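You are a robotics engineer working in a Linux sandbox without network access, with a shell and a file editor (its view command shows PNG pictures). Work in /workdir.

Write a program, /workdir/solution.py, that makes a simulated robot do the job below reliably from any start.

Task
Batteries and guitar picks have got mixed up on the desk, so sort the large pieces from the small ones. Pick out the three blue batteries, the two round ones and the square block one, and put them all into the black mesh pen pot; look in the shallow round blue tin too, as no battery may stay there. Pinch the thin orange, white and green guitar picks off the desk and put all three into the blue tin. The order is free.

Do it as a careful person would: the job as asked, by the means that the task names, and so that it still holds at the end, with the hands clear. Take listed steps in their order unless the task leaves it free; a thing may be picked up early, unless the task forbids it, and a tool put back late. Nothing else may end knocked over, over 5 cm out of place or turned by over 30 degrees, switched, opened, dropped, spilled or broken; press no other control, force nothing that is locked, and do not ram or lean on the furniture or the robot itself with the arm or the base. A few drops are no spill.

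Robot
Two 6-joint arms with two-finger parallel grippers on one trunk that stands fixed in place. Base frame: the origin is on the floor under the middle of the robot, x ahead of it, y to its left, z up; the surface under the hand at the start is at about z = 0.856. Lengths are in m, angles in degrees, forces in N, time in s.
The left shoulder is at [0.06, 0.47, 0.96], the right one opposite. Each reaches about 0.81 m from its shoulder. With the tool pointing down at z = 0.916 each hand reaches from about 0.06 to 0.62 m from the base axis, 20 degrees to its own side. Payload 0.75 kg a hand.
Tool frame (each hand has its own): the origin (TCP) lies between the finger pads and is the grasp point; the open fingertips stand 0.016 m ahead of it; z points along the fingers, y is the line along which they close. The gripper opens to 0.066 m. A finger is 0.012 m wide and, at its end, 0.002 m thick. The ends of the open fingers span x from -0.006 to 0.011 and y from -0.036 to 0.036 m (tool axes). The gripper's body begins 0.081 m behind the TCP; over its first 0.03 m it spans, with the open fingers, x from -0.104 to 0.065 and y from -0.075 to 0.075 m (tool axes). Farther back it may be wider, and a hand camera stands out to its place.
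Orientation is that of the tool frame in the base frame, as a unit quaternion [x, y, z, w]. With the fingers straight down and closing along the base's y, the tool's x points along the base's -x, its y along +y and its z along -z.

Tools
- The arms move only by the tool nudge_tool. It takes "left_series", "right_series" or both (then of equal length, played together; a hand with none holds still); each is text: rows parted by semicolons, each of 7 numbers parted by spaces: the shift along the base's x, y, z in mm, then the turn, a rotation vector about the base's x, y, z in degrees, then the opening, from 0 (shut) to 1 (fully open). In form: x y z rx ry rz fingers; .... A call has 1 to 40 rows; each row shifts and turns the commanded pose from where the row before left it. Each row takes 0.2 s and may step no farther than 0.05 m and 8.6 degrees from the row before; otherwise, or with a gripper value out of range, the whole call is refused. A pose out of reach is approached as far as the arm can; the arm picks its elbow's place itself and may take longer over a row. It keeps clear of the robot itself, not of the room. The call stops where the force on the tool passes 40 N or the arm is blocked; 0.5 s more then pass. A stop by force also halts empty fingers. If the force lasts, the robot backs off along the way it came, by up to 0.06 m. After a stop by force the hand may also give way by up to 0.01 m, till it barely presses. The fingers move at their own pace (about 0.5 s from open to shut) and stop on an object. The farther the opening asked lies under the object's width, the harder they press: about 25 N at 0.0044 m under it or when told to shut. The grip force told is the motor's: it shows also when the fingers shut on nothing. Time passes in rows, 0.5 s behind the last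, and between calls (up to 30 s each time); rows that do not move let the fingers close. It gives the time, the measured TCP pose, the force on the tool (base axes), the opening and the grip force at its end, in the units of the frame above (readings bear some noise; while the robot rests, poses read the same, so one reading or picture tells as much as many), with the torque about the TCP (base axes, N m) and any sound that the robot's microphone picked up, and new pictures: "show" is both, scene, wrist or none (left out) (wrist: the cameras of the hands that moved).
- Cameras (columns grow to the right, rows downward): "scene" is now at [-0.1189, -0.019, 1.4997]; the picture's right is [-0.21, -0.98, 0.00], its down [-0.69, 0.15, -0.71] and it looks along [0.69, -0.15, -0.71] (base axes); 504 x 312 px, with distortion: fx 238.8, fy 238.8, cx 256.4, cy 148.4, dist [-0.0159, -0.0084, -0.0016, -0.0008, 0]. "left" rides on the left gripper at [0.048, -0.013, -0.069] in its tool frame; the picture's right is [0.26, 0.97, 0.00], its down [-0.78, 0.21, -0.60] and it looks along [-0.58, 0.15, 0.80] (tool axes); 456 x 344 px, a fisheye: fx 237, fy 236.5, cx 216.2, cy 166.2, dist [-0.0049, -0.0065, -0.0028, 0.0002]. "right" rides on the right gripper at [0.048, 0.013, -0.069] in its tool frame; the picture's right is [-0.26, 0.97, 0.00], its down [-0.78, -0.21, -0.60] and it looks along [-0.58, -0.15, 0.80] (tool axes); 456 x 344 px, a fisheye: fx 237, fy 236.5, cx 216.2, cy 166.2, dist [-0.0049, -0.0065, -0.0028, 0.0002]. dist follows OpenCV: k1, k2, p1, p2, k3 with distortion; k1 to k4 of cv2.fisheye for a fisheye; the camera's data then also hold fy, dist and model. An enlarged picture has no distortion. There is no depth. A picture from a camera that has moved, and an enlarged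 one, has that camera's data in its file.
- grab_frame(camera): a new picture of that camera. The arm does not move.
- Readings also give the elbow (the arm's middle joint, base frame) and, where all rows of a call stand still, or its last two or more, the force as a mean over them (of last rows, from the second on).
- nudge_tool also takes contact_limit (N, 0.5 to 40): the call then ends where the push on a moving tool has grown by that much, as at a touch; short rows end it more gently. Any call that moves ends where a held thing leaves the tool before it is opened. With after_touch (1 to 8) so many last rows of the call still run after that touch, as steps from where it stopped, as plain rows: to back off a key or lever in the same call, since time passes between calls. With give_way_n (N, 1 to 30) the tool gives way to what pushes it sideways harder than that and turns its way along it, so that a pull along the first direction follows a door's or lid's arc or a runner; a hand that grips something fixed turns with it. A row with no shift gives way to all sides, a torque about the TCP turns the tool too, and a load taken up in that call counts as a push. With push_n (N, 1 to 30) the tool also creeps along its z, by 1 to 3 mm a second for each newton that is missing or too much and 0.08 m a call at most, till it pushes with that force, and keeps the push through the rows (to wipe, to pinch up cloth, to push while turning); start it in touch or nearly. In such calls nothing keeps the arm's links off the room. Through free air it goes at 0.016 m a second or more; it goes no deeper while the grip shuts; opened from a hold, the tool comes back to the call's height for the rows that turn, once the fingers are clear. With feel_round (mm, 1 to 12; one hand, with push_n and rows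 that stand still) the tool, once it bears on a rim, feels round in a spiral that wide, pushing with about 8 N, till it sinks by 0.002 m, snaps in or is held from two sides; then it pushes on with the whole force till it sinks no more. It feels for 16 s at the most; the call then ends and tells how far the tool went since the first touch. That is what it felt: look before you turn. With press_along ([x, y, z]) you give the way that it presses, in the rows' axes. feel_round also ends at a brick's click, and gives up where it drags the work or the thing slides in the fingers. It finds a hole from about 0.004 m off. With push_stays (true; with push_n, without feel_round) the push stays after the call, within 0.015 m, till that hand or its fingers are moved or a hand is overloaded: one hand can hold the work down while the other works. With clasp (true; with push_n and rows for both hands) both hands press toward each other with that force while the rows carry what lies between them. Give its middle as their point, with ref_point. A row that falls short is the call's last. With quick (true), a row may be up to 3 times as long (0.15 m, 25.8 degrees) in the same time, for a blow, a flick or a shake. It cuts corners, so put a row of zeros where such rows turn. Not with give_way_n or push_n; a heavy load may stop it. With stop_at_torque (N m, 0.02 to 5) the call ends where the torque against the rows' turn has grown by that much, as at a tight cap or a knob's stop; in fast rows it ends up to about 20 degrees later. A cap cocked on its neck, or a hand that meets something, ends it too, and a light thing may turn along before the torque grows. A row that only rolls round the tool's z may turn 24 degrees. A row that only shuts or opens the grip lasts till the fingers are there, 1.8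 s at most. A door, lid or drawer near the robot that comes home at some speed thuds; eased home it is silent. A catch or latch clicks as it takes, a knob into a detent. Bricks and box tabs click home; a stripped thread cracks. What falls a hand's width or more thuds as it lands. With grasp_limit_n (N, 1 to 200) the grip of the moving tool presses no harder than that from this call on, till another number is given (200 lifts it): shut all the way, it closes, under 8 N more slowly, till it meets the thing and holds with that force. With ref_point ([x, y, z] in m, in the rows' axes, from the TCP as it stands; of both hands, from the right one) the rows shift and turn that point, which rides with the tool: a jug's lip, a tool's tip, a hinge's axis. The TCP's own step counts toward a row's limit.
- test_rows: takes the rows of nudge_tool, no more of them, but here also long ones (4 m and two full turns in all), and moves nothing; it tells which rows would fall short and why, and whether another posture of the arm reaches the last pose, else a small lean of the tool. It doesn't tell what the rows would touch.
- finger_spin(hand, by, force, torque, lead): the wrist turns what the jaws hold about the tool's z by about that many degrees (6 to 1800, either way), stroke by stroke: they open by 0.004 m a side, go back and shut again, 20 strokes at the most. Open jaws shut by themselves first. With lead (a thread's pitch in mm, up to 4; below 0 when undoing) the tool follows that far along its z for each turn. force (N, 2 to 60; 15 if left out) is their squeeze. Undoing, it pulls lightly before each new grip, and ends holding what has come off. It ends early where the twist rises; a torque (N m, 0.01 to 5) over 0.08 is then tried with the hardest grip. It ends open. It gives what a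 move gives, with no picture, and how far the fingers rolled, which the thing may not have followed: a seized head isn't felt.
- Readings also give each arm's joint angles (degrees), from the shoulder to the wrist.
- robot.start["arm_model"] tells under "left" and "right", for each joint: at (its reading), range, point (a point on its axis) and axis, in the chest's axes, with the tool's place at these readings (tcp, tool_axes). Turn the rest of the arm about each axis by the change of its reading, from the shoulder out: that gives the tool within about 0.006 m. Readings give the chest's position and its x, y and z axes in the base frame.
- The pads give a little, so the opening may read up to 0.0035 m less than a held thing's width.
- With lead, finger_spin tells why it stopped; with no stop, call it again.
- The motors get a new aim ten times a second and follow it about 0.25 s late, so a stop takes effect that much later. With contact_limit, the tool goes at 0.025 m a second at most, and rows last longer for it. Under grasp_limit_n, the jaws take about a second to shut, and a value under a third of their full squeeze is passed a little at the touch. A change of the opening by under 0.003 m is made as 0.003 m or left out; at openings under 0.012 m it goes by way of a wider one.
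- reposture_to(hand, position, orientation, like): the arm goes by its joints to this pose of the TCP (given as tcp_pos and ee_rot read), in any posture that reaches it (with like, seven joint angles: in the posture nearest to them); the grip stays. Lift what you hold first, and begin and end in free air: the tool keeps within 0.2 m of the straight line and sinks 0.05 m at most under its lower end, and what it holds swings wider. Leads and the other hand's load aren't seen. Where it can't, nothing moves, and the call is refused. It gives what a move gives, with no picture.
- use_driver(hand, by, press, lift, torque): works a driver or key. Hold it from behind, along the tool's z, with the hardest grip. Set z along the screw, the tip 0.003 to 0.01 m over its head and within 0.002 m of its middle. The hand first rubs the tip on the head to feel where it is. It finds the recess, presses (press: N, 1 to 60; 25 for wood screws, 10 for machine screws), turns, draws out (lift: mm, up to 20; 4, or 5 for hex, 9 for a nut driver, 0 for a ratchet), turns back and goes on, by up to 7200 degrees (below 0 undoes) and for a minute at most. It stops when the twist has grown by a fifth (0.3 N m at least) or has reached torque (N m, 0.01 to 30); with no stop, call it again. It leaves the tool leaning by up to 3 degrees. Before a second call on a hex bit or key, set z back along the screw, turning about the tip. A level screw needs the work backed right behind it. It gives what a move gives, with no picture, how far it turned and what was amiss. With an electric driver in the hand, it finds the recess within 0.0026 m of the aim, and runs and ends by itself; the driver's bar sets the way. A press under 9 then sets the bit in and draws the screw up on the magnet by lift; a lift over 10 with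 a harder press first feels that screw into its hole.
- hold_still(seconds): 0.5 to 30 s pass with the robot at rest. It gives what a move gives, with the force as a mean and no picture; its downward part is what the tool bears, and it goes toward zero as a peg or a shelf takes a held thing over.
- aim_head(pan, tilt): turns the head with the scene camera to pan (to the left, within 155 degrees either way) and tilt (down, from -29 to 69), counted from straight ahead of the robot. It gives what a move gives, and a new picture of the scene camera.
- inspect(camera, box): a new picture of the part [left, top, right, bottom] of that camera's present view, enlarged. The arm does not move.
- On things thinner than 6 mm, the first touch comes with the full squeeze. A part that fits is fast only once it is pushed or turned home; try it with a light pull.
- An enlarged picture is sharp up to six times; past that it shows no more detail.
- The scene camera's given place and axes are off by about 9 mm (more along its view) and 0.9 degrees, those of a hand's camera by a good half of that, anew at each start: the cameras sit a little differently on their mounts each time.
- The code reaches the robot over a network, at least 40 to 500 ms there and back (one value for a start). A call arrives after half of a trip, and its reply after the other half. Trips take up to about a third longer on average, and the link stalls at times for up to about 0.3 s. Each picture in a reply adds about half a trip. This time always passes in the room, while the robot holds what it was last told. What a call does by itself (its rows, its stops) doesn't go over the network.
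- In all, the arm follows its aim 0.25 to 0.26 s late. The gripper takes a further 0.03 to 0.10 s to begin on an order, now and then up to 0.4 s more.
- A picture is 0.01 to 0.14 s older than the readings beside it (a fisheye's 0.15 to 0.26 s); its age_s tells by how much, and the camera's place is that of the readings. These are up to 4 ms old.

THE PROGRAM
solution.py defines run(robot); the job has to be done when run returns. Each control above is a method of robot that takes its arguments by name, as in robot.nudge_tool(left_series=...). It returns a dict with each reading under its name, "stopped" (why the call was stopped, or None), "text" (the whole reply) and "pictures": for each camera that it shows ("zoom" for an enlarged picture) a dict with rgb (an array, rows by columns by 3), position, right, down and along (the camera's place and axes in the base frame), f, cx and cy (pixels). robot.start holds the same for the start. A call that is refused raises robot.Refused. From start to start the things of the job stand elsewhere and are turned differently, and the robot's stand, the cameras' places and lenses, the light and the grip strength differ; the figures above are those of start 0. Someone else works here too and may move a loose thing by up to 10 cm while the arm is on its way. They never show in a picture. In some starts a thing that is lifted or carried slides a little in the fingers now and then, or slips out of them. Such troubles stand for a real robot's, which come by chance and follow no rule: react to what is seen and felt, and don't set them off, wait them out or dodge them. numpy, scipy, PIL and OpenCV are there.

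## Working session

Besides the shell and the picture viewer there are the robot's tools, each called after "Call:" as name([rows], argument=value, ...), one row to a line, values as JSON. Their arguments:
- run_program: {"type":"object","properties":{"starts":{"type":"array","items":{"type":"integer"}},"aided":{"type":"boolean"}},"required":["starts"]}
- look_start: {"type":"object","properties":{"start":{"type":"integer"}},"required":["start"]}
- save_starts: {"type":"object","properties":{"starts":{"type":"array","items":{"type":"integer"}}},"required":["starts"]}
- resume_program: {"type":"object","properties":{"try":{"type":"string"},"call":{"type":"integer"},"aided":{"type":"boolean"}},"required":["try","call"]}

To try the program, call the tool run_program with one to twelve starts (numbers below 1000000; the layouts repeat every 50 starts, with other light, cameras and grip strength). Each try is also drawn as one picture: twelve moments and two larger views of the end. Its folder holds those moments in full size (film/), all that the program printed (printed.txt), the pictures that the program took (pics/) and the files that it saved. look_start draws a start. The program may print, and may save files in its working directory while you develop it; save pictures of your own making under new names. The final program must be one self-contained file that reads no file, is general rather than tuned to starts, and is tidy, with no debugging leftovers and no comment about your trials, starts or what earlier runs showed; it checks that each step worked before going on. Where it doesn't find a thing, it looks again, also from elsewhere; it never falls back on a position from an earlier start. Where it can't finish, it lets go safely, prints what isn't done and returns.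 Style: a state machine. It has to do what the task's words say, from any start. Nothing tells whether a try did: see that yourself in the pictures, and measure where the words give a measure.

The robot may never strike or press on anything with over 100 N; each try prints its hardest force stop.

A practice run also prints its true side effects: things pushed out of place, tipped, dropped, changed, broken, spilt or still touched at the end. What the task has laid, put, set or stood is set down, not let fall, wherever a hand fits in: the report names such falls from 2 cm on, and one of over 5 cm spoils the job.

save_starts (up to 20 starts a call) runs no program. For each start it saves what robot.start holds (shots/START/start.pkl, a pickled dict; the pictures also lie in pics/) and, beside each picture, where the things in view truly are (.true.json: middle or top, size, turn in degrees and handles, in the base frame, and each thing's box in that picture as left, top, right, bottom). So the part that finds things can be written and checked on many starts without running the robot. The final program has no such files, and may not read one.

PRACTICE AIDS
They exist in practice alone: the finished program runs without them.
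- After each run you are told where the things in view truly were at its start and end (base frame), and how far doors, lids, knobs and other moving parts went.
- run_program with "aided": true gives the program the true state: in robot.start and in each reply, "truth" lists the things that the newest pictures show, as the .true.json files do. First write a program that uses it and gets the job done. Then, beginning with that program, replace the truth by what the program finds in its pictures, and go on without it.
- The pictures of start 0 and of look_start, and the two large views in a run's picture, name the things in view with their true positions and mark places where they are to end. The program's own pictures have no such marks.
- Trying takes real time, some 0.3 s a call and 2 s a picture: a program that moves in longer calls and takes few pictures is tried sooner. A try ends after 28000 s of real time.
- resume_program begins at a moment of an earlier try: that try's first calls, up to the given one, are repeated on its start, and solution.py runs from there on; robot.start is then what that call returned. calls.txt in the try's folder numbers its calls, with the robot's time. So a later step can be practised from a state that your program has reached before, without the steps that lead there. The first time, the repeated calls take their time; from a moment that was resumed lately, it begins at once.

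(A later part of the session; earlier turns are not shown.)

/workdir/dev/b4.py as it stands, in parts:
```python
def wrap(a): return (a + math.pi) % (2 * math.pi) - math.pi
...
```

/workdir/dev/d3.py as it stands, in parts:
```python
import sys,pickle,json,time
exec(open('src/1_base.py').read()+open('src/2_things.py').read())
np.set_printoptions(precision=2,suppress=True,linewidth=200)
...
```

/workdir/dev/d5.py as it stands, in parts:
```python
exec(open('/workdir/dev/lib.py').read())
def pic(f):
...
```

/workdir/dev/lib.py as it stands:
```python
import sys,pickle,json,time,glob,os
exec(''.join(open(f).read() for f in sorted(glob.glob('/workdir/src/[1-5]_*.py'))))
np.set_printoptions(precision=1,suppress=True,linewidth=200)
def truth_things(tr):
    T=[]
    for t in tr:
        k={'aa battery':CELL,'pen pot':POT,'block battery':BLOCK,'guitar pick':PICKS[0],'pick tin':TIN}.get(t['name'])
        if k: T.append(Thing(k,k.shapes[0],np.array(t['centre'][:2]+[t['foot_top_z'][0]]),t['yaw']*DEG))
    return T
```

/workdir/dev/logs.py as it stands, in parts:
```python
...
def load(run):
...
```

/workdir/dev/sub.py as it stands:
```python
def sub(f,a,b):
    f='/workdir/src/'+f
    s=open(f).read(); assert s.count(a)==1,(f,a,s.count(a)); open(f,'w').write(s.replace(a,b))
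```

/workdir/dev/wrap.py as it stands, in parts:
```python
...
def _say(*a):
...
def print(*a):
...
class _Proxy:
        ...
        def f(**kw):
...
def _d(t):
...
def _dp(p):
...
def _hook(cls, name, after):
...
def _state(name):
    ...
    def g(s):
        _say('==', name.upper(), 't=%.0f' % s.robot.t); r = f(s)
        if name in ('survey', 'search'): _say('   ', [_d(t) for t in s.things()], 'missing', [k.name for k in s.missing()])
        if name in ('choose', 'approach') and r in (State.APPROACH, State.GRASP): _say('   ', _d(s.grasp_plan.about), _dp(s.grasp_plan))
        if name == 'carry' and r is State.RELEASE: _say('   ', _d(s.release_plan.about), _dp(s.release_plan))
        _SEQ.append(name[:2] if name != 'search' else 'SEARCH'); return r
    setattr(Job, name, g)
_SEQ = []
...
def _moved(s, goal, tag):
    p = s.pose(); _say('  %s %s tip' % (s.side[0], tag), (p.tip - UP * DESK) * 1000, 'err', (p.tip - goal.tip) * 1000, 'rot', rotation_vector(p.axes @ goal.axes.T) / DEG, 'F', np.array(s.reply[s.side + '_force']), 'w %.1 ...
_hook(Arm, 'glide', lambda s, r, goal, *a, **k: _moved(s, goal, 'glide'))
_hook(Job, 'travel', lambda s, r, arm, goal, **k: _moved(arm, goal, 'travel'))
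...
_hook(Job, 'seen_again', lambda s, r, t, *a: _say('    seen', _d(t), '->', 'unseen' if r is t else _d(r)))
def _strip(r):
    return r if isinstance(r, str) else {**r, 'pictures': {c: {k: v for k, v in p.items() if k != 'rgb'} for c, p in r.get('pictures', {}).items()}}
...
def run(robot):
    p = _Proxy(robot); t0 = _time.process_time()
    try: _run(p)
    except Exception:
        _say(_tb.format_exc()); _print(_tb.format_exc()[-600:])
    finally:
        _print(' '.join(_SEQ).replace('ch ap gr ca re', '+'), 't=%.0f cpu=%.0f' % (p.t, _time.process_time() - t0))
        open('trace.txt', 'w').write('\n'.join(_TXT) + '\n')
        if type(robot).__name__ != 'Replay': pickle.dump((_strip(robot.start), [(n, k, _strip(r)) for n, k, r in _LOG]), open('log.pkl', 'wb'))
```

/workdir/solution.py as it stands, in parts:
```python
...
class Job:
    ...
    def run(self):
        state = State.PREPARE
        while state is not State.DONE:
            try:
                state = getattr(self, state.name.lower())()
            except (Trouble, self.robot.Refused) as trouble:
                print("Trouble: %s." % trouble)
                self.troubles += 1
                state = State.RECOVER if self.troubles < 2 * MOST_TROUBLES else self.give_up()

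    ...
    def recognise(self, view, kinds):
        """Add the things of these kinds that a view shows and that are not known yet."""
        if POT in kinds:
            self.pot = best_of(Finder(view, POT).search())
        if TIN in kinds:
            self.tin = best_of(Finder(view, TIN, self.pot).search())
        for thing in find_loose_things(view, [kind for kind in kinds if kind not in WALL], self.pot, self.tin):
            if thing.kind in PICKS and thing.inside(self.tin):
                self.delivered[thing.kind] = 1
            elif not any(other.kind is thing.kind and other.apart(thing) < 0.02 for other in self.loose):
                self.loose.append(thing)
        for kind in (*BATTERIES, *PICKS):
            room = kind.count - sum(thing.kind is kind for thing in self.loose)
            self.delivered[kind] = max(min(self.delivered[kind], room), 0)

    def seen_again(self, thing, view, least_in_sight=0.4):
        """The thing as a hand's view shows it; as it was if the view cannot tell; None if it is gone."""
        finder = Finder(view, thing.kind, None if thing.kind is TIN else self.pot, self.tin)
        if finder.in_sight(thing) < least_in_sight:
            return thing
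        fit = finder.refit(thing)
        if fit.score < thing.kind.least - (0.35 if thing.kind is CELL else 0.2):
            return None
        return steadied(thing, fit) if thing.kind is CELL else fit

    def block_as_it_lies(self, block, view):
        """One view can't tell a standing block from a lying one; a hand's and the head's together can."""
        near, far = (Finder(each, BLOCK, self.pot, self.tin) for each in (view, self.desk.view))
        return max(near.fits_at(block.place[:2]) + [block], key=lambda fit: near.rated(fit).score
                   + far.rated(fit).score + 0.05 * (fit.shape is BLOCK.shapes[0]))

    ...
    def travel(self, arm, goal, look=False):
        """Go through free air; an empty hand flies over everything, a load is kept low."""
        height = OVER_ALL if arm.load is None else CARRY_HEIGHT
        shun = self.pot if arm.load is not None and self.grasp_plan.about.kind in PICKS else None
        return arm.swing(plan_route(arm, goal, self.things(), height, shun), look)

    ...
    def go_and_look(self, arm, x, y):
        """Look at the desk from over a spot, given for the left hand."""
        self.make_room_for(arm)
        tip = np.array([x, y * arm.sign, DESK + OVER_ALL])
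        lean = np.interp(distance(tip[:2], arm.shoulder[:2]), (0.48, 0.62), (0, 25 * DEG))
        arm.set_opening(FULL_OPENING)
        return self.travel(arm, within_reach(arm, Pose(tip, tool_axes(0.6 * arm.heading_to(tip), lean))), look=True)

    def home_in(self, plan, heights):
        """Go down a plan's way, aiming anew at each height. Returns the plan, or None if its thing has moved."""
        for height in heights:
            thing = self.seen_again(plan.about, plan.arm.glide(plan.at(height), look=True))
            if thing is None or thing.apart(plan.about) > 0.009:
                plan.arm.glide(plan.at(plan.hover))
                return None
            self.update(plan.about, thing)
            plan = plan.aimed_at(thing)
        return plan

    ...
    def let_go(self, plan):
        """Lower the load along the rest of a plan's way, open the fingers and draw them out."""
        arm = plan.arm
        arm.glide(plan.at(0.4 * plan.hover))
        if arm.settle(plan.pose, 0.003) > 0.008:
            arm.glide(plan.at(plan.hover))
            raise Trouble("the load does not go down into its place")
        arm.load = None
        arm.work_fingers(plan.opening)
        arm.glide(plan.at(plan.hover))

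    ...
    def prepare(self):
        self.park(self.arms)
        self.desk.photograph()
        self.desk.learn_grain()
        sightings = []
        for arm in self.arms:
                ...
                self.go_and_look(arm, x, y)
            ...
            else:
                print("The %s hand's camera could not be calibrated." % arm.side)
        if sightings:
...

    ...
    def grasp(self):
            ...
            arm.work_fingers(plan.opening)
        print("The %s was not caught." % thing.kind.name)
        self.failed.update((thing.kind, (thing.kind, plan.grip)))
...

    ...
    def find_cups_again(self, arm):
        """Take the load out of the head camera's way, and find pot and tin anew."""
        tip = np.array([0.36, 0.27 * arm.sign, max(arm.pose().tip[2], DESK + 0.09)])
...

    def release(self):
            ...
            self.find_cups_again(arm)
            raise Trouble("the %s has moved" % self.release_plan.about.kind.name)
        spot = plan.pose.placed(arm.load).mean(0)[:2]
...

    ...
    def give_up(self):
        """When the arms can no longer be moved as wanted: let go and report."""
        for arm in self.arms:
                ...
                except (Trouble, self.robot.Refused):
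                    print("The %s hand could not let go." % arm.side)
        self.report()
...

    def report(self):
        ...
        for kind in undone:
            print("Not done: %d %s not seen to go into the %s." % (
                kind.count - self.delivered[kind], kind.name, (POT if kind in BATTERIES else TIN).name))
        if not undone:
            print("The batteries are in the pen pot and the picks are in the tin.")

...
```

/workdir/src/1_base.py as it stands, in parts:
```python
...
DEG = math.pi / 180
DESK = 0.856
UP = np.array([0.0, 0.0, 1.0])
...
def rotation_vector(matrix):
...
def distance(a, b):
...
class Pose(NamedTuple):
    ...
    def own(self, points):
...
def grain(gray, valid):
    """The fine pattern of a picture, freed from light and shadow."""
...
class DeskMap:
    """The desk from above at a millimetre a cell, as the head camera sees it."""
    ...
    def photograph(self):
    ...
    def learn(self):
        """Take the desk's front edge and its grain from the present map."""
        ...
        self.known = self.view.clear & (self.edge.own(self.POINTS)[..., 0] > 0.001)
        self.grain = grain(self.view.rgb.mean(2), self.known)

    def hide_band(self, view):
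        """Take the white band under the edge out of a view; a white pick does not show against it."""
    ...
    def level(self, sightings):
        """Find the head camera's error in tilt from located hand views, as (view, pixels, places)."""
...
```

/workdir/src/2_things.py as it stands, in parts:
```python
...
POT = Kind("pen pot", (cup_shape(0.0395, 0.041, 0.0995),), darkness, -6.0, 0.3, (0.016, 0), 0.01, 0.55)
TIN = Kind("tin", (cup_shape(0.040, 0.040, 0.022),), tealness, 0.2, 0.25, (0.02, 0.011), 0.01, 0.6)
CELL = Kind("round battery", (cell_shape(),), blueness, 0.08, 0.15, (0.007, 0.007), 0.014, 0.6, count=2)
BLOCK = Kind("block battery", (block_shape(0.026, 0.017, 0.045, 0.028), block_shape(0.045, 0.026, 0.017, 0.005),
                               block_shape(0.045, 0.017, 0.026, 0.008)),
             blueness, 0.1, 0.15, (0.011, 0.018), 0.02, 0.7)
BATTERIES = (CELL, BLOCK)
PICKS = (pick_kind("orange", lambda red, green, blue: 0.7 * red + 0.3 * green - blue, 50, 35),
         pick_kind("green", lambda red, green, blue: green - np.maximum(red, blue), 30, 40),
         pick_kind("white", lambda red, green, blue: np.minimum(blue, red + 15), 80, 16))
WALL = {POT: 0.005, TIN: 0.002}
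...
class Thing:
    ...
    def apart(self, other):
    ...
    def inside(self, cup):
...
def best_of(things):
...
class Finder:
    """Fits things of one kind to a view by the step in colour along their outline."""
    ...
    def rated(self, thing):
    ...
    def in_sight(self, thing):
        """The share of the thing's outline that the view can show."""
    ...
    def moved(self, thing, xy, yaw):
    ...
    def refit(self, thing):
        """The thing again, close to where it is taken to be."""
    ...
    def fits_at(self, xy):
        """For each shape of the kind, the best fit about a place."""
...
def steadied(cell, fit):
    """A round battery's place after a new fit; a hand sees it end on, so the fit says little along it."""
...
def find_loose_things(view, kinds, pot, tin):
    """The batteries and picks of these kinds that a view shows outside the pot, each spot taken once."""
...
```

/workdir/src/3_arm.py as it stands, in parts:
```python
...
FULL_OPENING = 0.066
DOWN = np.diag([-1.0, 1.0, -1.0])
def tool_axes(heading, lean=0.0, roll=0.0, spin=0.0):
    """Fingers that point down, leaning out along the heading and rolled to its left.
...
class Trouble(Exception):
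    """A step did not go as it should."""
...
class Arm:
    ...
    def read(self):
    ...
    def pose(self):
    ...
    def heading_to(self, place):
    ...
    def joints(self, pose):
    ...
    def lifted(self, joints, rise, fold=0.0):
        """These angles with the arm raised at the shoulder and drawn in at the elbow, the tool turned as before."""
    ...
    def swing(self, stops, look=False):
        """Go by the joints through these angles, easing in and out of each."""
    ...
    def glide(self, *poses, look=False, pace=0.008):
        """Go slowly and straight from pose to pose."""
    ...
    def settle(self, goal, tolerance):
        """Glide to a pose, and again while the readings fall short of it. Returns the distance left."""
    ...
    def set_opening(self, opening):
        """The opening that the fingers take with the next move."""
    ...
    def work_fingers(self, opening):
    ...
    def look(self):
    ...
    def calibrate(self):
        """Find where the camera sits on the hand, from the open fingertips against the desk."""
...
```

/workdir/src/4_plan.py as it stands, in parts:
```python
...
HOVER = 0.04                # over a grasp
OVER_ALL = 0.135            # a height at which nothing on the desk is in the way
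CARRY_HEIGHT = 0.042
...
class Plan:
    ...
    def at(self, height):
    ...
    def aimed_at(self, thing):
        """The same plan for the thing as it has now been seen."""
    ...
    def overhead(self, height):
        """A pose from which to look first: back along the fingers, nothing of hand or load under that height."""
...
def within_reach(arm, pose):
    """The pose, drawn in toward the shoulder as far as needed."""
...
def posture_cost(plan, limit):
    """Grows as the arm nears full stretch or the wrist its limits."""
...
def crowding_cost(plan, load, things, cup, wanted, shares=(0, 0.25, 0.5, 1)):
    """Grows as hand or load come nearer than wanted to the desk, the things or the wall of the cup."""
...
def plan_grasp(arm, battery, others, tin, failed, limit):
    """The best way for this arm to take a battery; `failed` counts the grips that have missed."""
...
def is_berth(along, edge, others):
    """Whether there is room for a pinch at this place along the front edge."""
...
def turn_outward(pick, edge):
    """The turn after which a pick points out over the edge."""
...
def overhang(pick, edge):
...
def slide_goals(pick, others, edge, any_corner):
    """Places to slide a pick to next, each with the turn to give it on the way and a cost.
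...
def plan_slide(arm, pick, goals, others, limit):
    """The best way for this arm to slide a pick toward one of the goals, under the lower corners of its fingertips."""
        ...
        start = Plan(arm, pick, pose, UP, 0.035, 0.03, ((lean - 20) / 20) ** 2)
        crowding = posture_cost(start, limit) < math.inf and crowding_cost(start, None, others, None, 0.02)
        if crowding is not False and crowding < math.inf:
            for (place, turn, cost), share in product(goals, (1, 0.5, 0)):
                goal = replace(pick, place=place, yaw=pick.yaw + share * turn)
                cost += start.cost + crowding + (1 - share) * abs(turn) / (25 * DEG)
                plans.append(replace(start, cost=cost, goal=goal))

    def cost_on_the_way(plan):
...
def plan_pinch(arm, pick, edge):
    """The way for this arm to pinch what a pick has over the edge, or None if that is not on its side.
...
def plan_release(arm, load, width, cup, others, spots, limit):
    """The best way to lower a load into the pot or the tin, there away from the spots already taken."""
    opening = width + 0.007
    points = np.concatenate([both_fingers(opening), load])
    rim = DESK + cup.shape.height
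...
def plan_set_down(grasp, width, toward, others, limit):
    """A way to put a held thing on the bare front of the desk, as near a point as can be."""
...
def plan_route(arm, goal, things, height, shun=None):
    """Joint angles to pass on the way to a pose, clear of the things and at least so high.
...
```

View /workdir/start0/pics/000_scene.png

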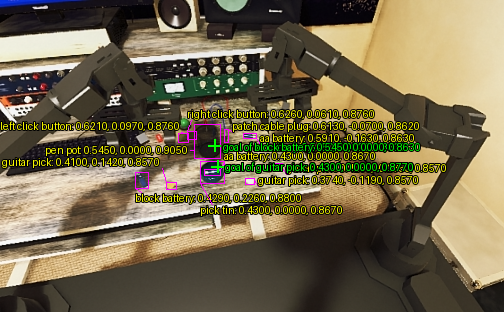

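```bash
cd /workdir && cat > src/5_job.py <<'E'
# ---------------------------------------------------------------------------------------------
# The job

PLANNED_STRETCH = 0.578     # of the arm, when planning from afar ...
FULL_STRETCH = 0.588        # ... and once the hand has been located on the spot
MOST_TRIES = {CELL: 14, BLOCK: 7} | dict.fromkeys(PICKS, 24)    # a slide counts as a try
MOST_TROUBLES = 16
LOOKOUTS = ((0.44, 0.06), (0.56, 0.14), (0.40, 0.28), (0.55, 0.28))     # for the left hand; mirrored for the right


class State(Enum):
    PREPARE = auto()        # map the desk and calibrate the hands
    SURVEY = auto()         # find the things with the head camera
    CHOOSE = auto()         # decide what to do next
    SEARCH = auto()         # look for missing things with a hand's camera
    APPROACH = auto()       # go over the chosen thing and see that all is still in place
    GRASP = auto()          # go down about a battery, shut the fingers and lift
    SLIDE = auto()          # slide a pick one stroke on its way to the front edge
    PINCH = auto()          # take a pick by what it has over the edge, and lift
    CARRY = auto()          # go over the pot or the tin and see that it is still in place
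    RELEASE = auto()        # lower the thing into it and let go
    SET_DOWN = auto()       # put a thing that cannot be delivered on the desk, for the other hand
    RECOVER = auto()        # get clear after trouble
    FINISH = auto()         # park and report
    DONE = auto()


class Job:
    def __init__(self, robot):
        self.robot = robot
        self.desk = DeskMap(robot)
        self.arms = [Arm(robot, side, self.desk) for side in ("left", "right")]
        self.pot = self.tin = None
        self.loose = []                 # things still to be moved
        self.spots = []                 # where picks lie in the tin
        self.delivered, self.tries, self.failed, self.alarms = Counter(), Counter(), Counter(), Counter()
        self.troubles = 0
        self.prepared = False
        self.surveyed = False           # nothing has been moved since the last survey
        self.lookouts, self.sought = [], None
        self.plan = self.release_plan = None

    def run(self):
        state = State.PREPARE
        while state is not State.DONE:
            try:
                state = getattr(self, state.name.lower())()
            except (Trouble, self.robot.Refused, ValueError, cv2.error) as trouble:
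                print("Trouble: %s." % trouble)
                self.troubles += 1
                state = State.RECOVER if self.troubles < 2 * MOST_TROUBLES else self.give_up()

    # What is known

    def things(self, without=None):
        return [thing for thing in (self.pot, self.tin, *self.loose) if thing not in (None, without)]

    def cup_for(self, kind):
        return self.pot if kind in BATTERIES else self.tin

    def missing(self):
        known = Counter(thing.kind for thing in self.things()) + self.delivered
        return [kind for kind in (POT, TIN, *BATTERIES, *PICKS) if known[kind] < kind.count]

    def recognise(self, view, kinds):
        """Add the things of these kinds that a view shows and that are not known yet."""
        if POT in kinds:
            self.pot = best_of(Finder(view, POT).search())
        if TIN in kinds:
            self.tin = best_of(Finder(view, TIN, self.pot).search())
        for thing in find_loose_things(view, [kind for kind in kinds if kind not in WALL], self.pot, self.tin):
            if thing.kind in PICKS and thing.inside(self.tin):
                self.delivered[thing.kind] = 1
            elif not any(other.kind is thing.kind and other.apart(thing) < 0.02 for other in self.loose):
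                self.loose.append(thing)
        for kind in (*BATTERIES, *PICKS):
            room = kind.count - sum(thing.kind is kind for thing in self.loose)
            self.delivered[kind] = max(min(self.delivered[kind], room), 0)

    def close_finder(self, view, kind):
        return Finder(view, kind, None if kind is TIN else self.pot, self.tin, shaded=True)

    def seen_again(self, thing, view, least_in_sight=0.4):
        """The thing as a hand's view shows it; as it was if the view cannot tell; None if it is gone.

        A kind that has been taken for gone before has to fit worse each time for that.
        """
        kind, finder = thing.kind, self.close_finder(view, thing.kind)
        if finder.in_sight(thing) < least_in_sight:
            return thing
        fit = finder.refit(thing)
        lack = kind.least - (0.35 if kind is CELL else 0.2) - fit.score
        if lack > 0.1 * self.alarms[kind]:
            self.alarms[kind] += 1
            return None
        if lack > 0:
            return thing
        return steadied(thing, fit) if kind is CELL else fit

    def all_in_place(self, view, about):
        """Whether the tall things near a thing are still where they were."""
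        return all(self.seen_again(other, view, 0.7) for other in self.things(about)
                   if other.apart(about) < 0.22 and other.kind not in PICKS)

    def block_as_it_lies(self, block, view):
        """One view can't tell a standing block from a lying one; a hand's and the head's together can."""
        near, far = self.close_finder(view, BLOCK), Finder(self.desk.view, BLOCK, self.pot, self.tin)
        return max(near.fits_at(block.place[:2]) + [block], key=lambda fit: near.rated(fit).score
                   + far.rated(fit).score + 0.05 * (fit.shape is BLOCK.shapes[0]))

    def pick_as_it_lies(self, pick, view):
        """A pick about where it is expected; its corners are much alike, so every turn is tried."""
        finder = self.close_finder(view, pick.kind)
        expected, fit = finder.refit(pick), best_of(finder.fits_at(pick.place[:2]))
        return fit if fit.score > expected.score + 0.02 else expected

    def update(self, old, new):
        self.pot, self.tin = (new if cup is old else cup for cup in (self.pot, self.tin))
        self.loose = [new if thing is old else thing for thing in self.loose]

    # Plans

    def makes_do(self, pick):
        """After many tries, any corner of a pick and less of it over the edge will do."""
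        return self.tries[pick.kind] > MOST_TRIES[pick.kind] / 2

    def stands_out(self, thing):
        """Whether a thing is a pick that is ready to be pinched."""
        edge = self.desk.edge
        return (thing.kind in PICKS and overhang(thing, edge) > (0.0055 if self.makes_do(thing) else 0.0072)
                and is_berth(edge.own(thing.place)[1], edge, self.things(thing)))

    def best_plan(self, thing, arms, limit):
        """The next step for a thing, by the hand that has it easiest; one that must hand it over comes last."""
        cup, others, plans = self.cup_for(thing.kind), self.things(thing), []
        for arm in arms:
            if thing.kind in BATTERIES:
                plan = plan_grasp(arm, thing, others, self.tin, self.failed, limit)
            elif self.stands_out(thing):
                plan = plan_pinch(arm, thing, self.desk.edge)
            else:
                plan = plan_slide(arm, thing, slide_goals(thing, others, self.desk.edge, self.makes_do(thing)),
                                  others, limit)
            if plan is not None and plan.load is not None and len(arms) > 1:
                release = plan_release(arm, plan.load, plan.grip[1] if plan.grip else 0, cup,
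                                       [other for other in others if other is not cup], self.spots, limit)
                plan = replace(plan, cost=plan.cost + (30 if release is None else release.cost))
            plans.append(plan)
        return min(filter(None, plans), key=lambda plan: plan.cost, default=None)

    def best_release(self, limit):
        arm, cup = self.plan.arm, self.cup_for(self.plan.about.kind)
        return cup and plan_release(arm, arm.load, arm.opening + 0.001, cup, self.things(cup), self.spots, limit)

    # Moves

    def travel(self, arm, goal, look=False):
        """Go through free air; an empty hand flies over everything, a load is kept low."""
        height = OVER_ALL if arm.load is None else CARRY_HEIGHT
        shun = self.pot if arm.load is not None and self.plan.about.kind in PICKS else None
        return arm.swing(plan_route(arm, goal, self.things(), height, shun), look)

    def park(self, arms):
        for arm in arms:
            goal = Pose(np.array([0.35, 0.47 * arm.sign, 1.1]), DOWN)
            if distance(arm.pose().tip, goal.tip) > 0.06:
                self.travel(arm, goal)

    def make_room_for(self, arm):
        self.park(other for other in self.arms if other is not arm)

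    def go_and_look(self, arm, x, y):
        """Look at the desk from over a spot, given for the left hand."""
        self.make_room_for(arm)
        tip = np.array([x, y * arm.sign, DESK + OVER_ALL])
        lean = np.interp(distance(tip[:2], arm.shoulder[:2]), (0.48, 0.62), (0, 25 * DEG))
        arm.set_opening(FULL_OPENING)
        return self.travel(arm, within_reach(arm, Pose(tip, tool_axes(0.6 * arm.heading_to(tip), lean))), look=True)

    def find_cups_again(self, arm):
        """Take the load out of the head camera's way, and find pot and tin anew."""
        tip = np.array([0.36, 0.27 * arm.sign, max(arm.pose().tip[2], DESK + 0.09)])
        self.travel(arm, Pose(tip, tool_axes(arm.heading_to(tip), 20 * DEG)))
        self.desk.photograph()
        self.recognise(self.desk.view, (POT, TIN))

    def home_in(self, plan, heights):
        """Go down a plan's way, aiming anew at each height. Returns the plan, or None if its thing has moved."""
        for height in heights:
            thing = self.seen_again(plan.about, plan.arm.glide(plan.at(height), look=True))
            if thing is None or thing.apart(plan.about) > 0.009:
                plan.arm.glide(plan.at(plan.hover))
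                return None
            self.update(plan.about, thing)
            plan = plan.aimed_at(thing)
        return plan

    def take_up(self, plan):
        self.plan, plan.arm.load = plan, plan.load
        self.loose.remove(plan.about)

    def let_go(self, plan):
        """Lower the load along the rest of a plan's way, open the fingers and draw them out."""
        arm = plan.arm
        arm.glide(plan.at(0.4 * plan.hover))
        if arm.settle(plan.pose, 0.003) > 0.008:
            arm.glide(plan.at(plan.hover))
            raise Trouble("the load does not go down into its place")
        arm.load = None
        arm.work_fingers(plan.opening)
        arm.glide(plan.at(plan.hover))

    # States

    def prepare(self):
        self.park(self.arms)
        self.desk.photograph()
        self.desk.learn()
        sightings = []
        for arm in self.arms:
            for x, y in ((0.38, 0.19), (0.35, 0.27), (0.42, 0.22), (0.33, 0.14), (0.46, 0.27)):
                self.go_and_look(arm, x, y)
                if arm.calibrate():
                    view = arm.look()
                    if arm.pairs is not None:
                        sightings.append((view, *arm.pairs))
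                        break
            else:
                print("The %s hand's camera could not be calibrated." % arm.side)
        if sightings:
            self.desk.level(sightings)
        self.prepared = True
        return State.SURVEY

    def survey(self):
        self.park(self.arms)
        self.desk.photograph()
        self.desk.learn()
        self.loose = []
        self.recognise(self.desk.view, (POT, TIN, *BATTERIES, *PICKS))
        self.surveyed = True
        self.lookouts = list(product(self.arms, LOOKOUTS)) if self.missing() != self.sought else []
        return State.CHOOSE

    def choose(self):
        """The batteries come first, the one in the tin before all; then the picks, from the front."""
        to_seek = self.missing() if self.lookouts else []
        if any(kind not in PICKS for kind in to_seek):
            return State.SEARCH
        for thing in sorted(self.loose, key=lambda thing: (thing.kind in PICKS, not thing.inside(self.tin),
                                                           thing.kind is BLOCK, thing.place[0])):
            if self.cup_for(thing.kind) is None or self.tries[thing.kind] >= MOST_TRIES[thing.kind]:
                continue
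            self.plan = self.best_plan(thing, self.arms, PLANNED_STRETCH)
            if self.plan is None:
                continue
            self.make_room_for(self.plan.arm)
            if self.stands_out(thing):
                return State.PINCH
            on_the_spot = thing.kind in PICKS and distance(self.plan.arm.pose().tip, thing.place) < 0.06
            return State.SLIDE if on_the_spot else State.APPROACH
        if to_seek:
            return State.SEARCH
        return State.FINISH if self.surveyed else State.SURVEY

    def search(self):
        arm, (x, y) = self.lookouts.pop(0)
        view = self.go_and_look(arm, x, y)
        if arm.pairs is not None:
            self.recognise(view, self.missing())
        if not self.lookouts:
            self.sought = self.missing()
        return State.CHOOSE

    def approach(self):
        arm, thing = self.plan.arm, self.plan.about
        self.tries[thing.kind] += 1
        arm.set_opening(self.plan.opening)
        view = self.travel(arm, self.plan.overhead(OVER_ALL), look=True)
        seen = self.seen_again(self.block_as_it_lies(thing, view) if thing.kind is BLOCK else thing, view)
        if seen is None or not self.all_in_place(view, thing):
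            return State.SURVEY
        self.update(thing, seen)
        self.plan = None if self.stands_out(seen) else self.best_plan(seen, [arm], FULL_STRETCH)
        if self.plan is None:
            return State.CHOOSE
        return State.SLIDE if thing.kind in PICKS else State.GRASP

    def grasp(self):
        arm = self.plan.arm
        self.surveyed = False
        arm.set_opening(self.plan.opening)
        self.travel(arm, self.plan.at(HOVER + 0.02))
        plan = self.home_in(self.plan, (HOVER, 0.02, 0.008))
        if plan is None:
            return State.SURVEY
        if arm.settle(plan.pose, 0.002) < 0.005:
            arm.work_fingers(0)
            if abs(arm.opening + 0.001 - plan.grip[1]) < 0.004:
                self.take_up(plan)
                arm.glide(plan.at(HOVER))
                return State.CARRY
            arm.work_fingers(plan.opening)
        print("The %s was not caught." % plan.about.kind.name)
        self.failed[plan.about.kind, plan.grip] += 1
        arm.glide(plan.at(HOVER))
        return State.SURVEY

    def slide(self):
        arm, kind = self.plan.arm, self.plan.about.kind
        self.surveyed = False
        self.tries[kind] += 1
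        arm.set_opening(self.plan.opening)
        self.travel(arm, self.plan.at(self.plan.hover), look=True)
        plan = self.home_in(self.plan, (0.012,))
        if plan is None:
            return State.SURVEY
        end, press = plan.aimed_at(plan.goal), 0.004 + 0.002 * min(self.failed[kind], 2)
        arm.set_opening(0.007)
        arm.glide(plan.at(0.005))
        arm.glide(plan.at(-press), end.at(-press), end.at(0.012), pace=0.005)
        arm.set_opening(0.04)
        view = arm.glide(end.at(plan.hover), look=True)
        pick = self.pick_as_it_lies(plan.goal, view)
        if pick.score < kind.least or pick.apart(plan.about) < 0.3 * plan.goal.apart(plan.about):
            self.failed[kind] += 1
        if pick.score < kind.least or not self.all_in_place(view, plan.about):
            return State.SURVEY
        self.update(plan.about, pick)
        return State.CHOOSE

    def pinch(self):
        plan = self.plan
        arm, pick = plan.arm, plan.about
        self.surveyed = False
        self.tries[pick.kind] += 1
        above = Pose(plan.at(0.01).tip + UP * 0.06, plan.pose.axes)
        arm.set_opening(plan.opening)
        self.travel(arm, above, look=True)
        for height in (plan.hover, 0.0075):
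            seen = self.seen_again(pick, arm.glide(plan.at(height), look=True))
            if seen is None or seen.apart(pick) > 0.005:
                arm.glide(plan.at(plan.hover), above)
                return State.SURVEY
        arm.settle(plan.pose, 0.001)
        arm.work_fingers(0)
        self.take_up(plan)
        view = arm.glide(*(Pose(plan.pose.tip + self.desk.edge.axes @ step, plan.pose.axes)
                           for step in ((0.01, 0, 0.015), (0.025, 0, 0.03))), look=True)
        if self.pick_as_it_lies(pick, view).score < pick.kind.least:
            return State.CARRY
        print("The %s was not caught." % pick.kind.name)
        arm.load = None
        return State.SURVEY

    def carry(self):
        arm, kind = self.plan.arm, self.plan.about.kind
        for _ in range(3):
            plan = self.best_release(PLANNED_STRETCH) or self.best_release(FULL_STRETCH)
            if plan is None:
                break
            view = self.travel(arm, plan.overhead(OVER_ALL if kind in BATTERIES else CARRY_HEIGHT), look=True)
            cup = self.seen_again(plan.about, view, 0.25)
            if cup is None:
                self.find_cups_again(arm)
                continue
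            self.update(plan.about, cup)
            self.release_plan = self.best_release(FULL_STRETCH)
            if self.release_plan is None:
                break
            return State.RELEASE
        return State.SET_DOWN

    def release(self):
        plan, kind = self.release_plan, self.plan.about.kind
        arm = plan.arm
        self.travel(arm, plan.at(plan.hover + 0.01))
        plan = self.home_in(plan, (plan.hover,))
        if plan is None:
            self.find_cups_again(arm)
            raise Trouble("the %s has moved" % self.release_plan.about.kind.name)
        self.let_go(plan)
        view = self.travel(arm, plan.overhead(OVER_ALL if kind in BATTERIES else 0.07), look=True)
        if kind in BATTERIES:
            self.delivered[kind] += 1
            return State.CHOOSE if self.seen_again(self.pot, view) else State.SURVEY
        pick = best_of(fit for fit in Finder(view, kind, None, self.tin).search() if fit.inside(self.tin))
        if pick is None:
            return State.SURVEY
        self.delivered[kind] = 1
        self.spots.append(pick.place[:2])
        return State.CHOOSE

    def set_down(self):
        arm = self.plan.arm
        toward = np.array([0.34, -0.1 * arm.sign, DESK])
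        plan = plan_set_down(self.plan, arm.opening, toward, self.things(), PLANNED_STRETCH)
        if plan is None:
            raise Trouble("there is no place to set the %s down" % self.plan.about.kind.name)
        self.travel(arm, plan.at(plan.hover + 0.02), look=True)
        arm.glide(plan.at(plan.hover), look=True)
        self.let_go(plan)
        return State.SURVEY

    def recover(self):
        self.surveyed = False
        for arm in self.arms:
            if arm.pose().tip[2] < DESK + OVER_ALL:
                arm.swing([arm.lifted(arm.joints(arm.pose()), (4 if arm.load is None else 2) * DEG)])
        if any(arm.load is not None for arm in self.arms):
            return State.CARRY if self.troubles < MOST_TROUBLES else State.SET_DOWN
        if self.troubles >= MOST_TROUBLES:
            return State.FINISH
        return State.SURVEY if self.prepared else State.PREPARE

    def finish(self):
        self.park(self.arms)
        self.report()
        return State.DONE

    def give_up(self):
        """When the arms can no longer be moved as wanted: let go and report."""
        for arm in self.arms:
            if arm.load is not None:
                arm.load = None
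                try:
                    arm.work_fingers(arm.opening + 0.012)
                except (Trouble, self.robot.Refused):
                    print("The %s hand could not let go." % arm.side)
        self.report()
        return State.DONE

    def report(self):
        undone = [kind for kind in (*BATTERIES, *PICKS) if self.delivered[kind] < kind.count]
        for kind in undone:
            print("Not done: %d %s not seen to go into the %s." % (
                kind.count - self.delivered[kind], kind.name, (POT if kind in BATTERIES else TIN).name))
        if not undone:
            print("The batteries are in the pen pot and the picks are in the tin.")


def run(robot):
    Job(robot).run()
E
python - <<'E'
import sys; sys.path.insert(0,'/workdir/dev')
from sub import sub
sub('1_base.py','''        self.grain = grain(self.view.rgb.mean(2), self.known)
''','''        self.grain = grain(self.view.rgb.mean(2), self.known)
        self.hide_band(self.view)
''')
sub('4_plan.py','''    opening = width + 0.007
''','''    opening = width + (0.007 if cup.kind is POT else 0.02)
''')
sub('4_plan.py','''        crowding = posture_cost(start, limit) < math.inf and crowding_cost(start, None, others, None, 0.02)
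        if crowding is not False and crowding < math.inf:
            for (place, turn, cost), share in product(goals, (1, 0.5, 0)):
                goal = replace(pick, place=place, yaw=pick.yaw + share * turn)
                cost += start.cost + crowding + (1 - share) * abs(turn) / (25 * DEG)
                plans.append(replace(start, cost=cost, goal=goal))
''','''        if posture_cost(start, limit) == math.inf:
            continue
        crowding = crowding_cost(start, None, others, None, 0.02)
        for (place, turn, cost), share in product(goals, (1, 0.5, 0)):
            cost += start.cost + crowding + (1 - share) * abs(turn) / (25 * DEG)
            plans.append(replace(start, cost=cost, goal=replace(pick, place=place, yaw=pick.yaw + share * turn)))
''')
s=open('/workdir/dev/wrap.py').read()
s=s.replace("""if name in ('choose', 'approach') and r in (State.APPROACH, State.GRASP): _say('   ', _d(s.grasp_plan.about), _dp(s.grasp_plan))""",
"""if name in ('choose', 'approach') and r in (State.APPROACH, State.GRASP, State.SLIDE, State.PINCH): _say('   ', _d(s.plan.about), _dp(s.plan), 'goal', _d(s.plan.goal), 'over %.1f' % (1000 * overhang(s.plan.about, s.desk.edge)))""")
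s=s.replace("_SEQ.append(name[:2] if name != 'search' else 'SEARCH'); return r","_SEQ.append({'search': 'SEARCH', 'recover': 'RECOVER', 'set_down': 'SETDOWN', 'survey': 'SU'}.get(name, name[:2])); return r")
s=s.replace("lambda s, r, goal, *a, **k: _moved(s, goal, 'glide')","lambda s, r, *a, **k: _moved(s, a[-1], 'glide')")
s=s.replace("def _strip(r):","_hook(Job, 'pick_as_it_lies', lambda s, r, t, v: _say('    lies', _d(t), '->', _d(r), 'over %.1f' % (1000 * overhang(r, s.desk.edge))))\n_hook(DeskMap, 'find_edge', lambda s, r: _say('  edge %.1f %.2f' % (s.edge.tip[0] * 1000, rotation_vector(s.edge.axes)[2] / DEG)))\ndef _strip(r):")
s=s.replace(".replace('ch ap gr ca re', '+')",".replace('ch ap gr ca re', '+').replace('ch pi ca re', 'P').replace('ch ap sl', 'as').replace('ch sl', 's')")
s=s.replace("""_say('==', name.upper(), 't=%.0f' % s.robot.t); r = f(s)""","""_say('==', name.upper(), 't=%.0f' % s.robot.t)
        try: r = f(s)
        except Exception as e:
            _SEQ.append(name[:2] + '!')
            if not isinstance(e, Trouble): _say(_tb.format_exc())
            raise""")
open('/workdir/dev/wrap.py','w').write(s)
E
python --version; dev/build.sh; cat dev/p1.py
```

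```text
Python 3.13.15
1701 solution.py
exec(open('dev/lib.py').read())
class R: pass
def desc(p):
    if p is None: return 'None'
    z=p.pose.axes[:,2]; y=p.pose.axes[:,1]
    return '%.1f(lean %.0f roll %.0f st %.0f z %.0f)'%(p.cost,np.degrees(np.arccos(-z[2])),np.degrees(np.arcsin(y[2])),1000*max(p.arm.stretch(p.pose),p.arm.stretch(p.at(p.hover))),(p.pose.tip[2]-DESK)*1000)
tmax=0
for s in range(30):
    r=R(); r.start=pickle.load(open(f'shots/{s}/start.pkl','rb')); arms=[Arm(r,h,None) for h in('left','right')]
    tr={}
    for f in glob.glob(f'shots/{s}/pics/*.true.json'):
        for t in json.load(open(f))['things']: tr[t['name'],tuple(t['centre'])]=t
    T=truth_things(tr.values()); pot=[t for t in T if t.kind is POT][0]; tin=[t for t in T if t.kind is TIN][0]
    for t in T:
        if t.kind in WALL: continue
        o=[x for x in T if x is not t and (t.kind in BATTERIES or x.kind not in BATTERIES)]; cup=pot if t.kind in BATTERIES else tin; res=[]
        t0=time.time()
        for a in arms:
            g=plan_grasp(a,t,o,tin,Counter(),0.578)
            if g: 
                rl=plan_release(a,g.pose.own(t.body()),g.grip[1],cup,[x for x in o if x is not cup],[],0.578); res.append((g.cost+(rl.cost if rl else 30),a.side,g,rl))
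        tmax=max(tmax,time.time()-t0)
        b=min(res,key=lambda x:x[0]) if res else None
        if b is None or b[0]>8 or b[2].cost>3.5 or s<2: print(s,t.kind.name[:5],t.place[:2]*1000,b and (b[1],desc(b[2]),desc(b[3])))
print(tmax)
```

```bash
cd /workdir && cat > dev/p2.py <<'E'
exec(open('dev/lib.py').read())
from multiprocessing import Pool
class R: pass
def one(s):
    rng=np.random.default_rng(s); out=[]
    r=R(); r.start=pickle.load(open(f'shots/{s}/start.pkl','rb'))
    job=Job.__new__(Job); job.desk=R(); job.desk.edge=Pose(np.array([0.30,0,DESK]),np.eye(3))
    job.arms=[Arm(r,h,job.desk) for h in('left','right')]
    job.tries,job.failed,job.spots=Counter(),Counter(),[]
    tr={}
    for f in glob.glob(f'shots/{s}/pics/*.true.json'):
        for t in json.load(open(f))['things']: tr[t['name'],tuple(t['centre'])]=t
    T=truth_things(tr.values()); job.pot=[t for t in T if t.kind is POT][0]; job.tin=[t for t in T if t.kind is TIN][0]
    job.loose=[replace(t,kind=k,yaw=rng.uniform(-3.14,3.14)) for t,k in zip([t for t in T if t.kind in PICKS],PICKS)]
    tm=0
    while job.loose:
        t=min(job.loose,key=lambda t:t.place[0]); line='(%.0f,%.0f,%.0f)'%(*t.place[:2]*1000,turn_outward(t,job.desk.edge)/DEG)
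        for k in range(14):
            t0=time.process_time(); p=job.best_plan(t,job.arms,PLANNED_STRETCH); tm=max(tm,time.process_time()-t0)
            if p is None: line+=' NONE'; break
            if p.goal is None: line+=' P%s %.1f'%(p.arm.side[0],p.cost); break
            d=p.goal.place-t.place; n=replace(t,place=p.goal.place-d/np.linalg.norm(d)*0.003,yaw=t.yaw+0.85*(p.goal.yaw-t.yaw))
            job.update(t,n); t=n; job.tries[t.kind]+=1
            line+=' %s%.1f(%.0f,%.0f,%.0f)'%(p.arm.side[0],p.cost,*t.place[:2]*1000,turn_outward(t,job.desk.edge)/DEG)
        else: line+=' LOOP'
        job.loose.remove(t); out.append('%d t%.1f %s'%(s,tm,line))
    return out
for o in Pool(4).map(one,range(30)): print('\n'.join(o))
E
nproc; time OMP_NUM_THREADS=1 python dev/p2.py
```

```text
2
0 t0.2 (374,-119,-97) r1.3(323,-207,-29) r0.0(306,-207,-9) Pr -10.2
0 t0.2 (410,142,131) l1.8(340,36,63) r0.7(323,-27,16) l0.0(307,-27,6) Pr -1.1
0 t0.2 (423,-235,-15) r1.0(325,-211,-2) r0.0(308,-211,-1) Pr -10.3
1 t0.1 (401,-254,18) r0.9(325,-211,3) r0.0(308,-211,1) Pr -10.3
1 t0.2 (515,-124,-52) r2.0(389,-141,-8) r0.7(325,-150,-1) r0.0(308,-150,-0) Pr -7.3
1 t0.2 (529,30,176) l3.3(403,42,108) l1.4(324,128,40) l0.4(322,93,14) l0.0(307,93,6) Pl -4.4
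2 t0.2 (339,-50,-107) r1.3(322,-167,-39) r0.4(322,-133,-14) r0.0(307,-133,-6) Pr -6.5
2 t0.2 (419,186,-94) l1.1(325,151,-26) l0.0(306,151,-7) Pl -7.2
2 t0.2 (475,-85,67) r1.5(348,-89,10) r0.3(325,-90,2) r0.0(308,-90,0) Pr -4.3
3 t0.1 (335,117,-31) l0.3(323,93,-11) l0.0(308,93,-4) Pl -4.3
3 t0.1 (379,-116,-85) r1.0(324,-188,-22) r0.0(307,-188,-7) Pr -9.2
3 t0.1 (477,-246,72) r1.6(353,-217,11) r0.3(325,-211,2) r0.0(308,-211,1) Pr -10.3
4 t0.2 (347,-232,176) r2.2(331,-106,108) r1.4(322,7,40) l0.4(322,-27,15) l0.0(307,-27,6) Pr -1.1
4 t0.2 (457,180,21) l1.4(330,171,3) l0.0(308,171,0) Pl -6.6
4 t0.2 (532,-125,9) r2.1(405,-128,1) r0.8(325,-130,0) r0.0(308,-130,0) Pr -6.3
5 t0.2 (323,-162,69) r0.8(322,-93,20) r0.0(307,-93,8) Pr -4.3
5 t0.2 (337,129,70) l0.9(323,53,16) l0.0(307,53,6) Pl -2.4
5 t0.2 (406,-97,174) r2.2(354,19,106) r1.4(323,-87,38) r0.4(322,-53,13) l0.0(308,-53,5) Pr -2.4
6 t0.2 (323,143,166) l2.2(322,16,98) l1.2(322,127,30) l0.3(322,147,15) l0.0(307,147,6) Pl -7.1
6 t0.2 (435,-84,-124) r1.6(334,-161,-56) r0.6(323,-113,-20) r0.0(307,-113,-7) Pr -5.4
6 t0.2 (582,-137,-133) r3.5(455,-134,-65) r1.4(328,-130,-10) r0.0(308,-130,-2) Pr -6.3
7 t0.2 (333,-144,37) r0.4(323,-113,13) r0.0(308,-113,5) Pr -5.4
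7 t0.2 (353,-14,135) r1.8(328,-139,67) r0.8(322,-73,20) r0.0(307,-73,8) Pr -3.4
7 t0.2 (506,-137,81) r1.9(379,-132,13) r0.6(325,-130,2) r0.0(308,-130,1) Pr -6.3
8 t0.1 (357,-121,5) r0.4(325,-129,1) r0.0(308,-129,0) Pr -6.2
8 t0.1 (366,224,-118) l1.5(326,103,-50) l0.5(322,53,-13) l0.0(308,53,-5) Pl -2.3
8 t0.1 (567,-247,-115) r2.7(441,-228,-47) r1.3(325,-210,-7) r0.0(308,-210,-2) Pr -10.3
9 t0.2 (354,-125,-103) r1.4(323,-13,-35) l0.4(322,-47,-10) l0.0(308,-47,-4) Pr -2.2
9 t0.2 (454,177,47) l1.4(327,170,7) l0.0(308,170,2) Pl -8.3
9 t0.2 (493,-92,143) r1.9(367,-76,75) r0.8(324,-12,21) l0.0(307,-12,7) Pr -0.3
10 t0.2 (381,-55,-75) r0.8(324,-108,-20) r0.0(307,-108,-6) Pr -5.2
10 t0.2 (402,238,16) l0.8(325,230,2) l0.0(308,230,1) Pl -11.3
10 t0.3 (576,-110,62) r2.9(449,-100,9) r1.3(325,-110,1) r0.0(308,-110,0) Pr -5.2
11 t0.2 (399,138,-46) l0.8(325,130,-7) l0.0(308,130,-2) Pl -6.2
11 t0.2 (462,-116,-180) r3.0(357,-187,-112) r1.6(323,-73,-44) r0.4(322,-33,-15) l0.0(307,-33,-6) Pr -1.5
11 t0.2 (622,-118,143) r5.1(495,-123,75) r1.7(368,-128,11) r0.5(325,-130,2) r0.0(308,-130,1) Pr -6.3
12 t0.1 (380,-74,19) r0.6(325,-70,3) r0.0(308,-70,1) Pr -3.3
12 t0.3 (451,-76,-68) r1.3(325,-70,-10) r0.0(308,-70,-3) Pr -3.3
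12 t0.3 (497,121,-90) l1.8(370,113,-22) l0.5(325,110,-3) l0.0(308,110,-1) Pl -5.2
13 t0.1 (319,143,49) l0.5(322,187,17) l0.0(307,187,7) Pl -9.1
13 t0.2 (369,-99,52) r0.6(325,-72,15) r0.0(307,-72,5) Pr -3.3
13 t0.2 (582,-136,68) r3.0(456,-123,10) r1.3(329,-130,2) r0.0(308,-130,0) Pr -6.2
14 t0.2 (332,-142,-130) r1.7(324,-15,-62) r0.8(322,-87,-11) r0.0(308,-87,-5) Pr -4.2
14 t0.2 (338,95,61) l0.7(323,33,15) l0.0(307,33,6) Pl -1.4
14 t0.2 (518,-92,107) r2.5(392,-78,39) r0.7(325,-70,6) r0.0(308,-70,2) Pr -3.3
15 t0.1 (338,-117,66) r0.7(323,-53,20) l0.0(307,-53,7) Pr -2.4
15 t0.3 (363,134,111) l1.4(323,247,43) l0.5(322,213,17) l0.0(307,213,7) Pl -10.4
15 t0.3 (484,-106,-124) r1.8(357,-109,-56) r0.6(324,-148,-19) r0.0(307,-148,-6) Pr -7.2
16 t0.3 (352,138,156) l2.1(332,13,88) l1.0(322,107,21) l0.0(307,107,8) Pl -5.1
16 t0.3 (390,-83,-155) r2.5(330,-195,-87) r1.3(322,-113,-29) r0.0(306,-113,-10) Pr -5.5
16 t0.3 (458,-72,-34) r1.4(331,-70,-5) r0.0(308,-70,-1) Pr -3.3
17 t0.2 (416,93,56) l1.0(325,90,8) l0.0(308,90,3) Pl -4.3
17 t0.3 (419,-74,159) r3.3(345,-177,91) r1.2(323,-73,23) r0.0(307,-73,8) Pr -3.4
17 t0.3 (488,-222,-58) r1.7(361,-213,-9) r0.4(325,-210,-1) r0.0(308,-210,-0) Pr -10.3
18 t0.2 (395,105,-144) l1.9(335,-7,-76) r0.9(322,-87,-18) r0.0(307,-87,-7) Pr -4.2
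18 t0.2 (424,-236,102) r1.3(325,-191,34) r0.4(322,-153,6) r0.0(308,-153,2) Pr -7.4
18 t0.2 (543,-246,-101) r2.5(418,-226,-33) r1.0(325,-210,-5) r0.0(308,-210,-2) Pr -10.3
19 t0.1 (400,99,-151) l2.1(342,212,-83) l1.1(323,133,-26) l0.0(306,133,-9) Pl -6.3
19 t0.1 (525,-212,-99) r2.2(398,-211,-31) r0.8(325,-210,-5) r0.0(308,-210,-1) Pr -10.3
19 t0.1 (529,-154,27) r2.1(402,-152,4) r0.8(325,-150,1) r0.0(308,-150,0) Pr -7.3
20 t0.3 (378,-142,-166) r2.2(342,-20,-98) r1.2(323,-127,-30) r0.3(322,-147,-14) r0.0(307,-147,-6) Pr -7.2
20 t0.3 (417,188,-101) l1.2(325,132,-33) l0.4(322,167,-7) l0.0(308,167,-3) Pl -8.0
20 t0.3 (601,-125,-44) r3.5(475,-136,-7) r1.5(348,-131,-1) r0.3(325,-130,-0) r0.0(308,-130,-0) Pr -6.3
21 t0.2 (321,-62,142) l1.9(322,65,74) l0.9(322,147,16) l0.0(307,147,6) Pl -7.1
21 t0.2 (506,189,79) l2.0(380,203,12) l0.6(325,210,2) l0.0(308,210,1) Pl -10.2
21 t0.2 (618,-173,105) r3.6(492,-155,37) r1.7(365,-151,5) r0.4(325,-150,1) r0.0(308,-150,0) Pr -7.3
22 t0.1 (335,-98,-72) r0.9(323,-167,-22) r0.0(307,-167,-8) Pr -8.2
22 t0.2 (378,149,-132) l1.6(331,31,-64) l0.8(322,-27,-22) l0.0(307,-27,-8) Pr -1.2
22 t0.2 (477,-118,-32) r1.6(350,-111,-5) r0.3(325,-110,-1) r0.0(308,-110,-0) Pr -5.3
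23 t0.1 (384,-227,129) r1.6(332,-111,61) r0.7(322,-53,19) l0.0(307,-53,7) Pr -2.4
23 t0.1 (424,155,110) l1.4(324,228,42) l0.4(322,193,16) l0.0(307,193,6) Pl -9.4
23 t0.1 (518,-92,-46) r2.0(391,-91,-7) r0.7(325,-90,-1) r0.0(308,-90,-0) Pr -4.3
24 t0.2 (381,-191,153) r2.0(342,-70,85) r1.1(323,27,17) l0.0(307,27,6) Pl -1.1
24 t0.2 (409,142,-119) l1.5(331,42,-51) l0.5(323,-7,-15) l0.0(307,-7,-6) Pr -0.2
24 t0.2 (412,-305,-146) r2.2(348,-195,-78) r1.1(323,-113,-17) r0.0(307,-113,-6) Pr -5.5
25 t0.1 (377,-118,-78) r1.0(324,-52,-19) l0.0(307,-52,-6) Pr -2.4
25 t0.1 (467,102,-58) l1.5(340,109,-9) l0.2(325,110,-1) l0.0(308,110,-0) Pl -5.2
25 t0.2 (506,-157,-0) r1.8(379,-152,-0) r0.6(325,-150,-0) r0.0(308,-150,-0) Pr -7.3
26 t0.1 (347,-132,-84) r1.1(323,-53,-26) l0.0(306,-53,-9) Pr -2.5
26 t0.2 (436,207,-177) l2.2(367,100,-109) l1.4(323,-7,-41) l0.4(322,27,-16) l0.0(307,27,-6) Pl -1.0
26 t0.2 (570,-230,-24) r2.5(443,-220,-4) r1.2(325,-210,-1) r0.0(308,-210,-0) Pr -10.3
27 t0.2 (457,244,109) l1.7(330,250,41) l0.4(323,213,13) l0.0(308,213,5) Pl -10.4
27 t0.2 (496,-66,-113) r2.2(369,-69,-45) r0.5(325,-70,-13) r0.0(308,-70,-4) Pr -3.3
27 t0.3 (538,-120,-44) r2.2(411,-126,-7) r0.9(325,-130,-1) r0.0(308,-130,-0) Pr -6.2
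28 t0.1 (451,-217,84) r1.3(325,-210,16) r0.0(307,-210,5) Pr -10.2
28 t0.2 (464,86,53) l1.4(337,90,8) l0.2(325,90,1) l0.0(308,90,0) Pl -4.2
28 t0.2 (476,-106,42) r1.5(349,-109,6) r0.3(325,-110,1) r0.0(308,-110,0) Pr -5.3
29 t0.1 (421,-291,178) r2.2(360,-180,110) r1.4(324,-58,42) r0.5(322,-13,9) l0.0(308,-13,4) Pr -0.4
29 t0.1 (491,-272,173) r2.1(388,-198,105) r1.3(324,-93,37) r0.4(322,-127,12) r0.0(308,-127,5) Pr -6.1
29 t0.1 (495,80,-18) l1.7(368,73,-3) l0.5(325,70,-0) l0.0(308,70,-0) Pl -3.2
real	0m15.260s
user	0m29.304s
sys	0m0.232s
```

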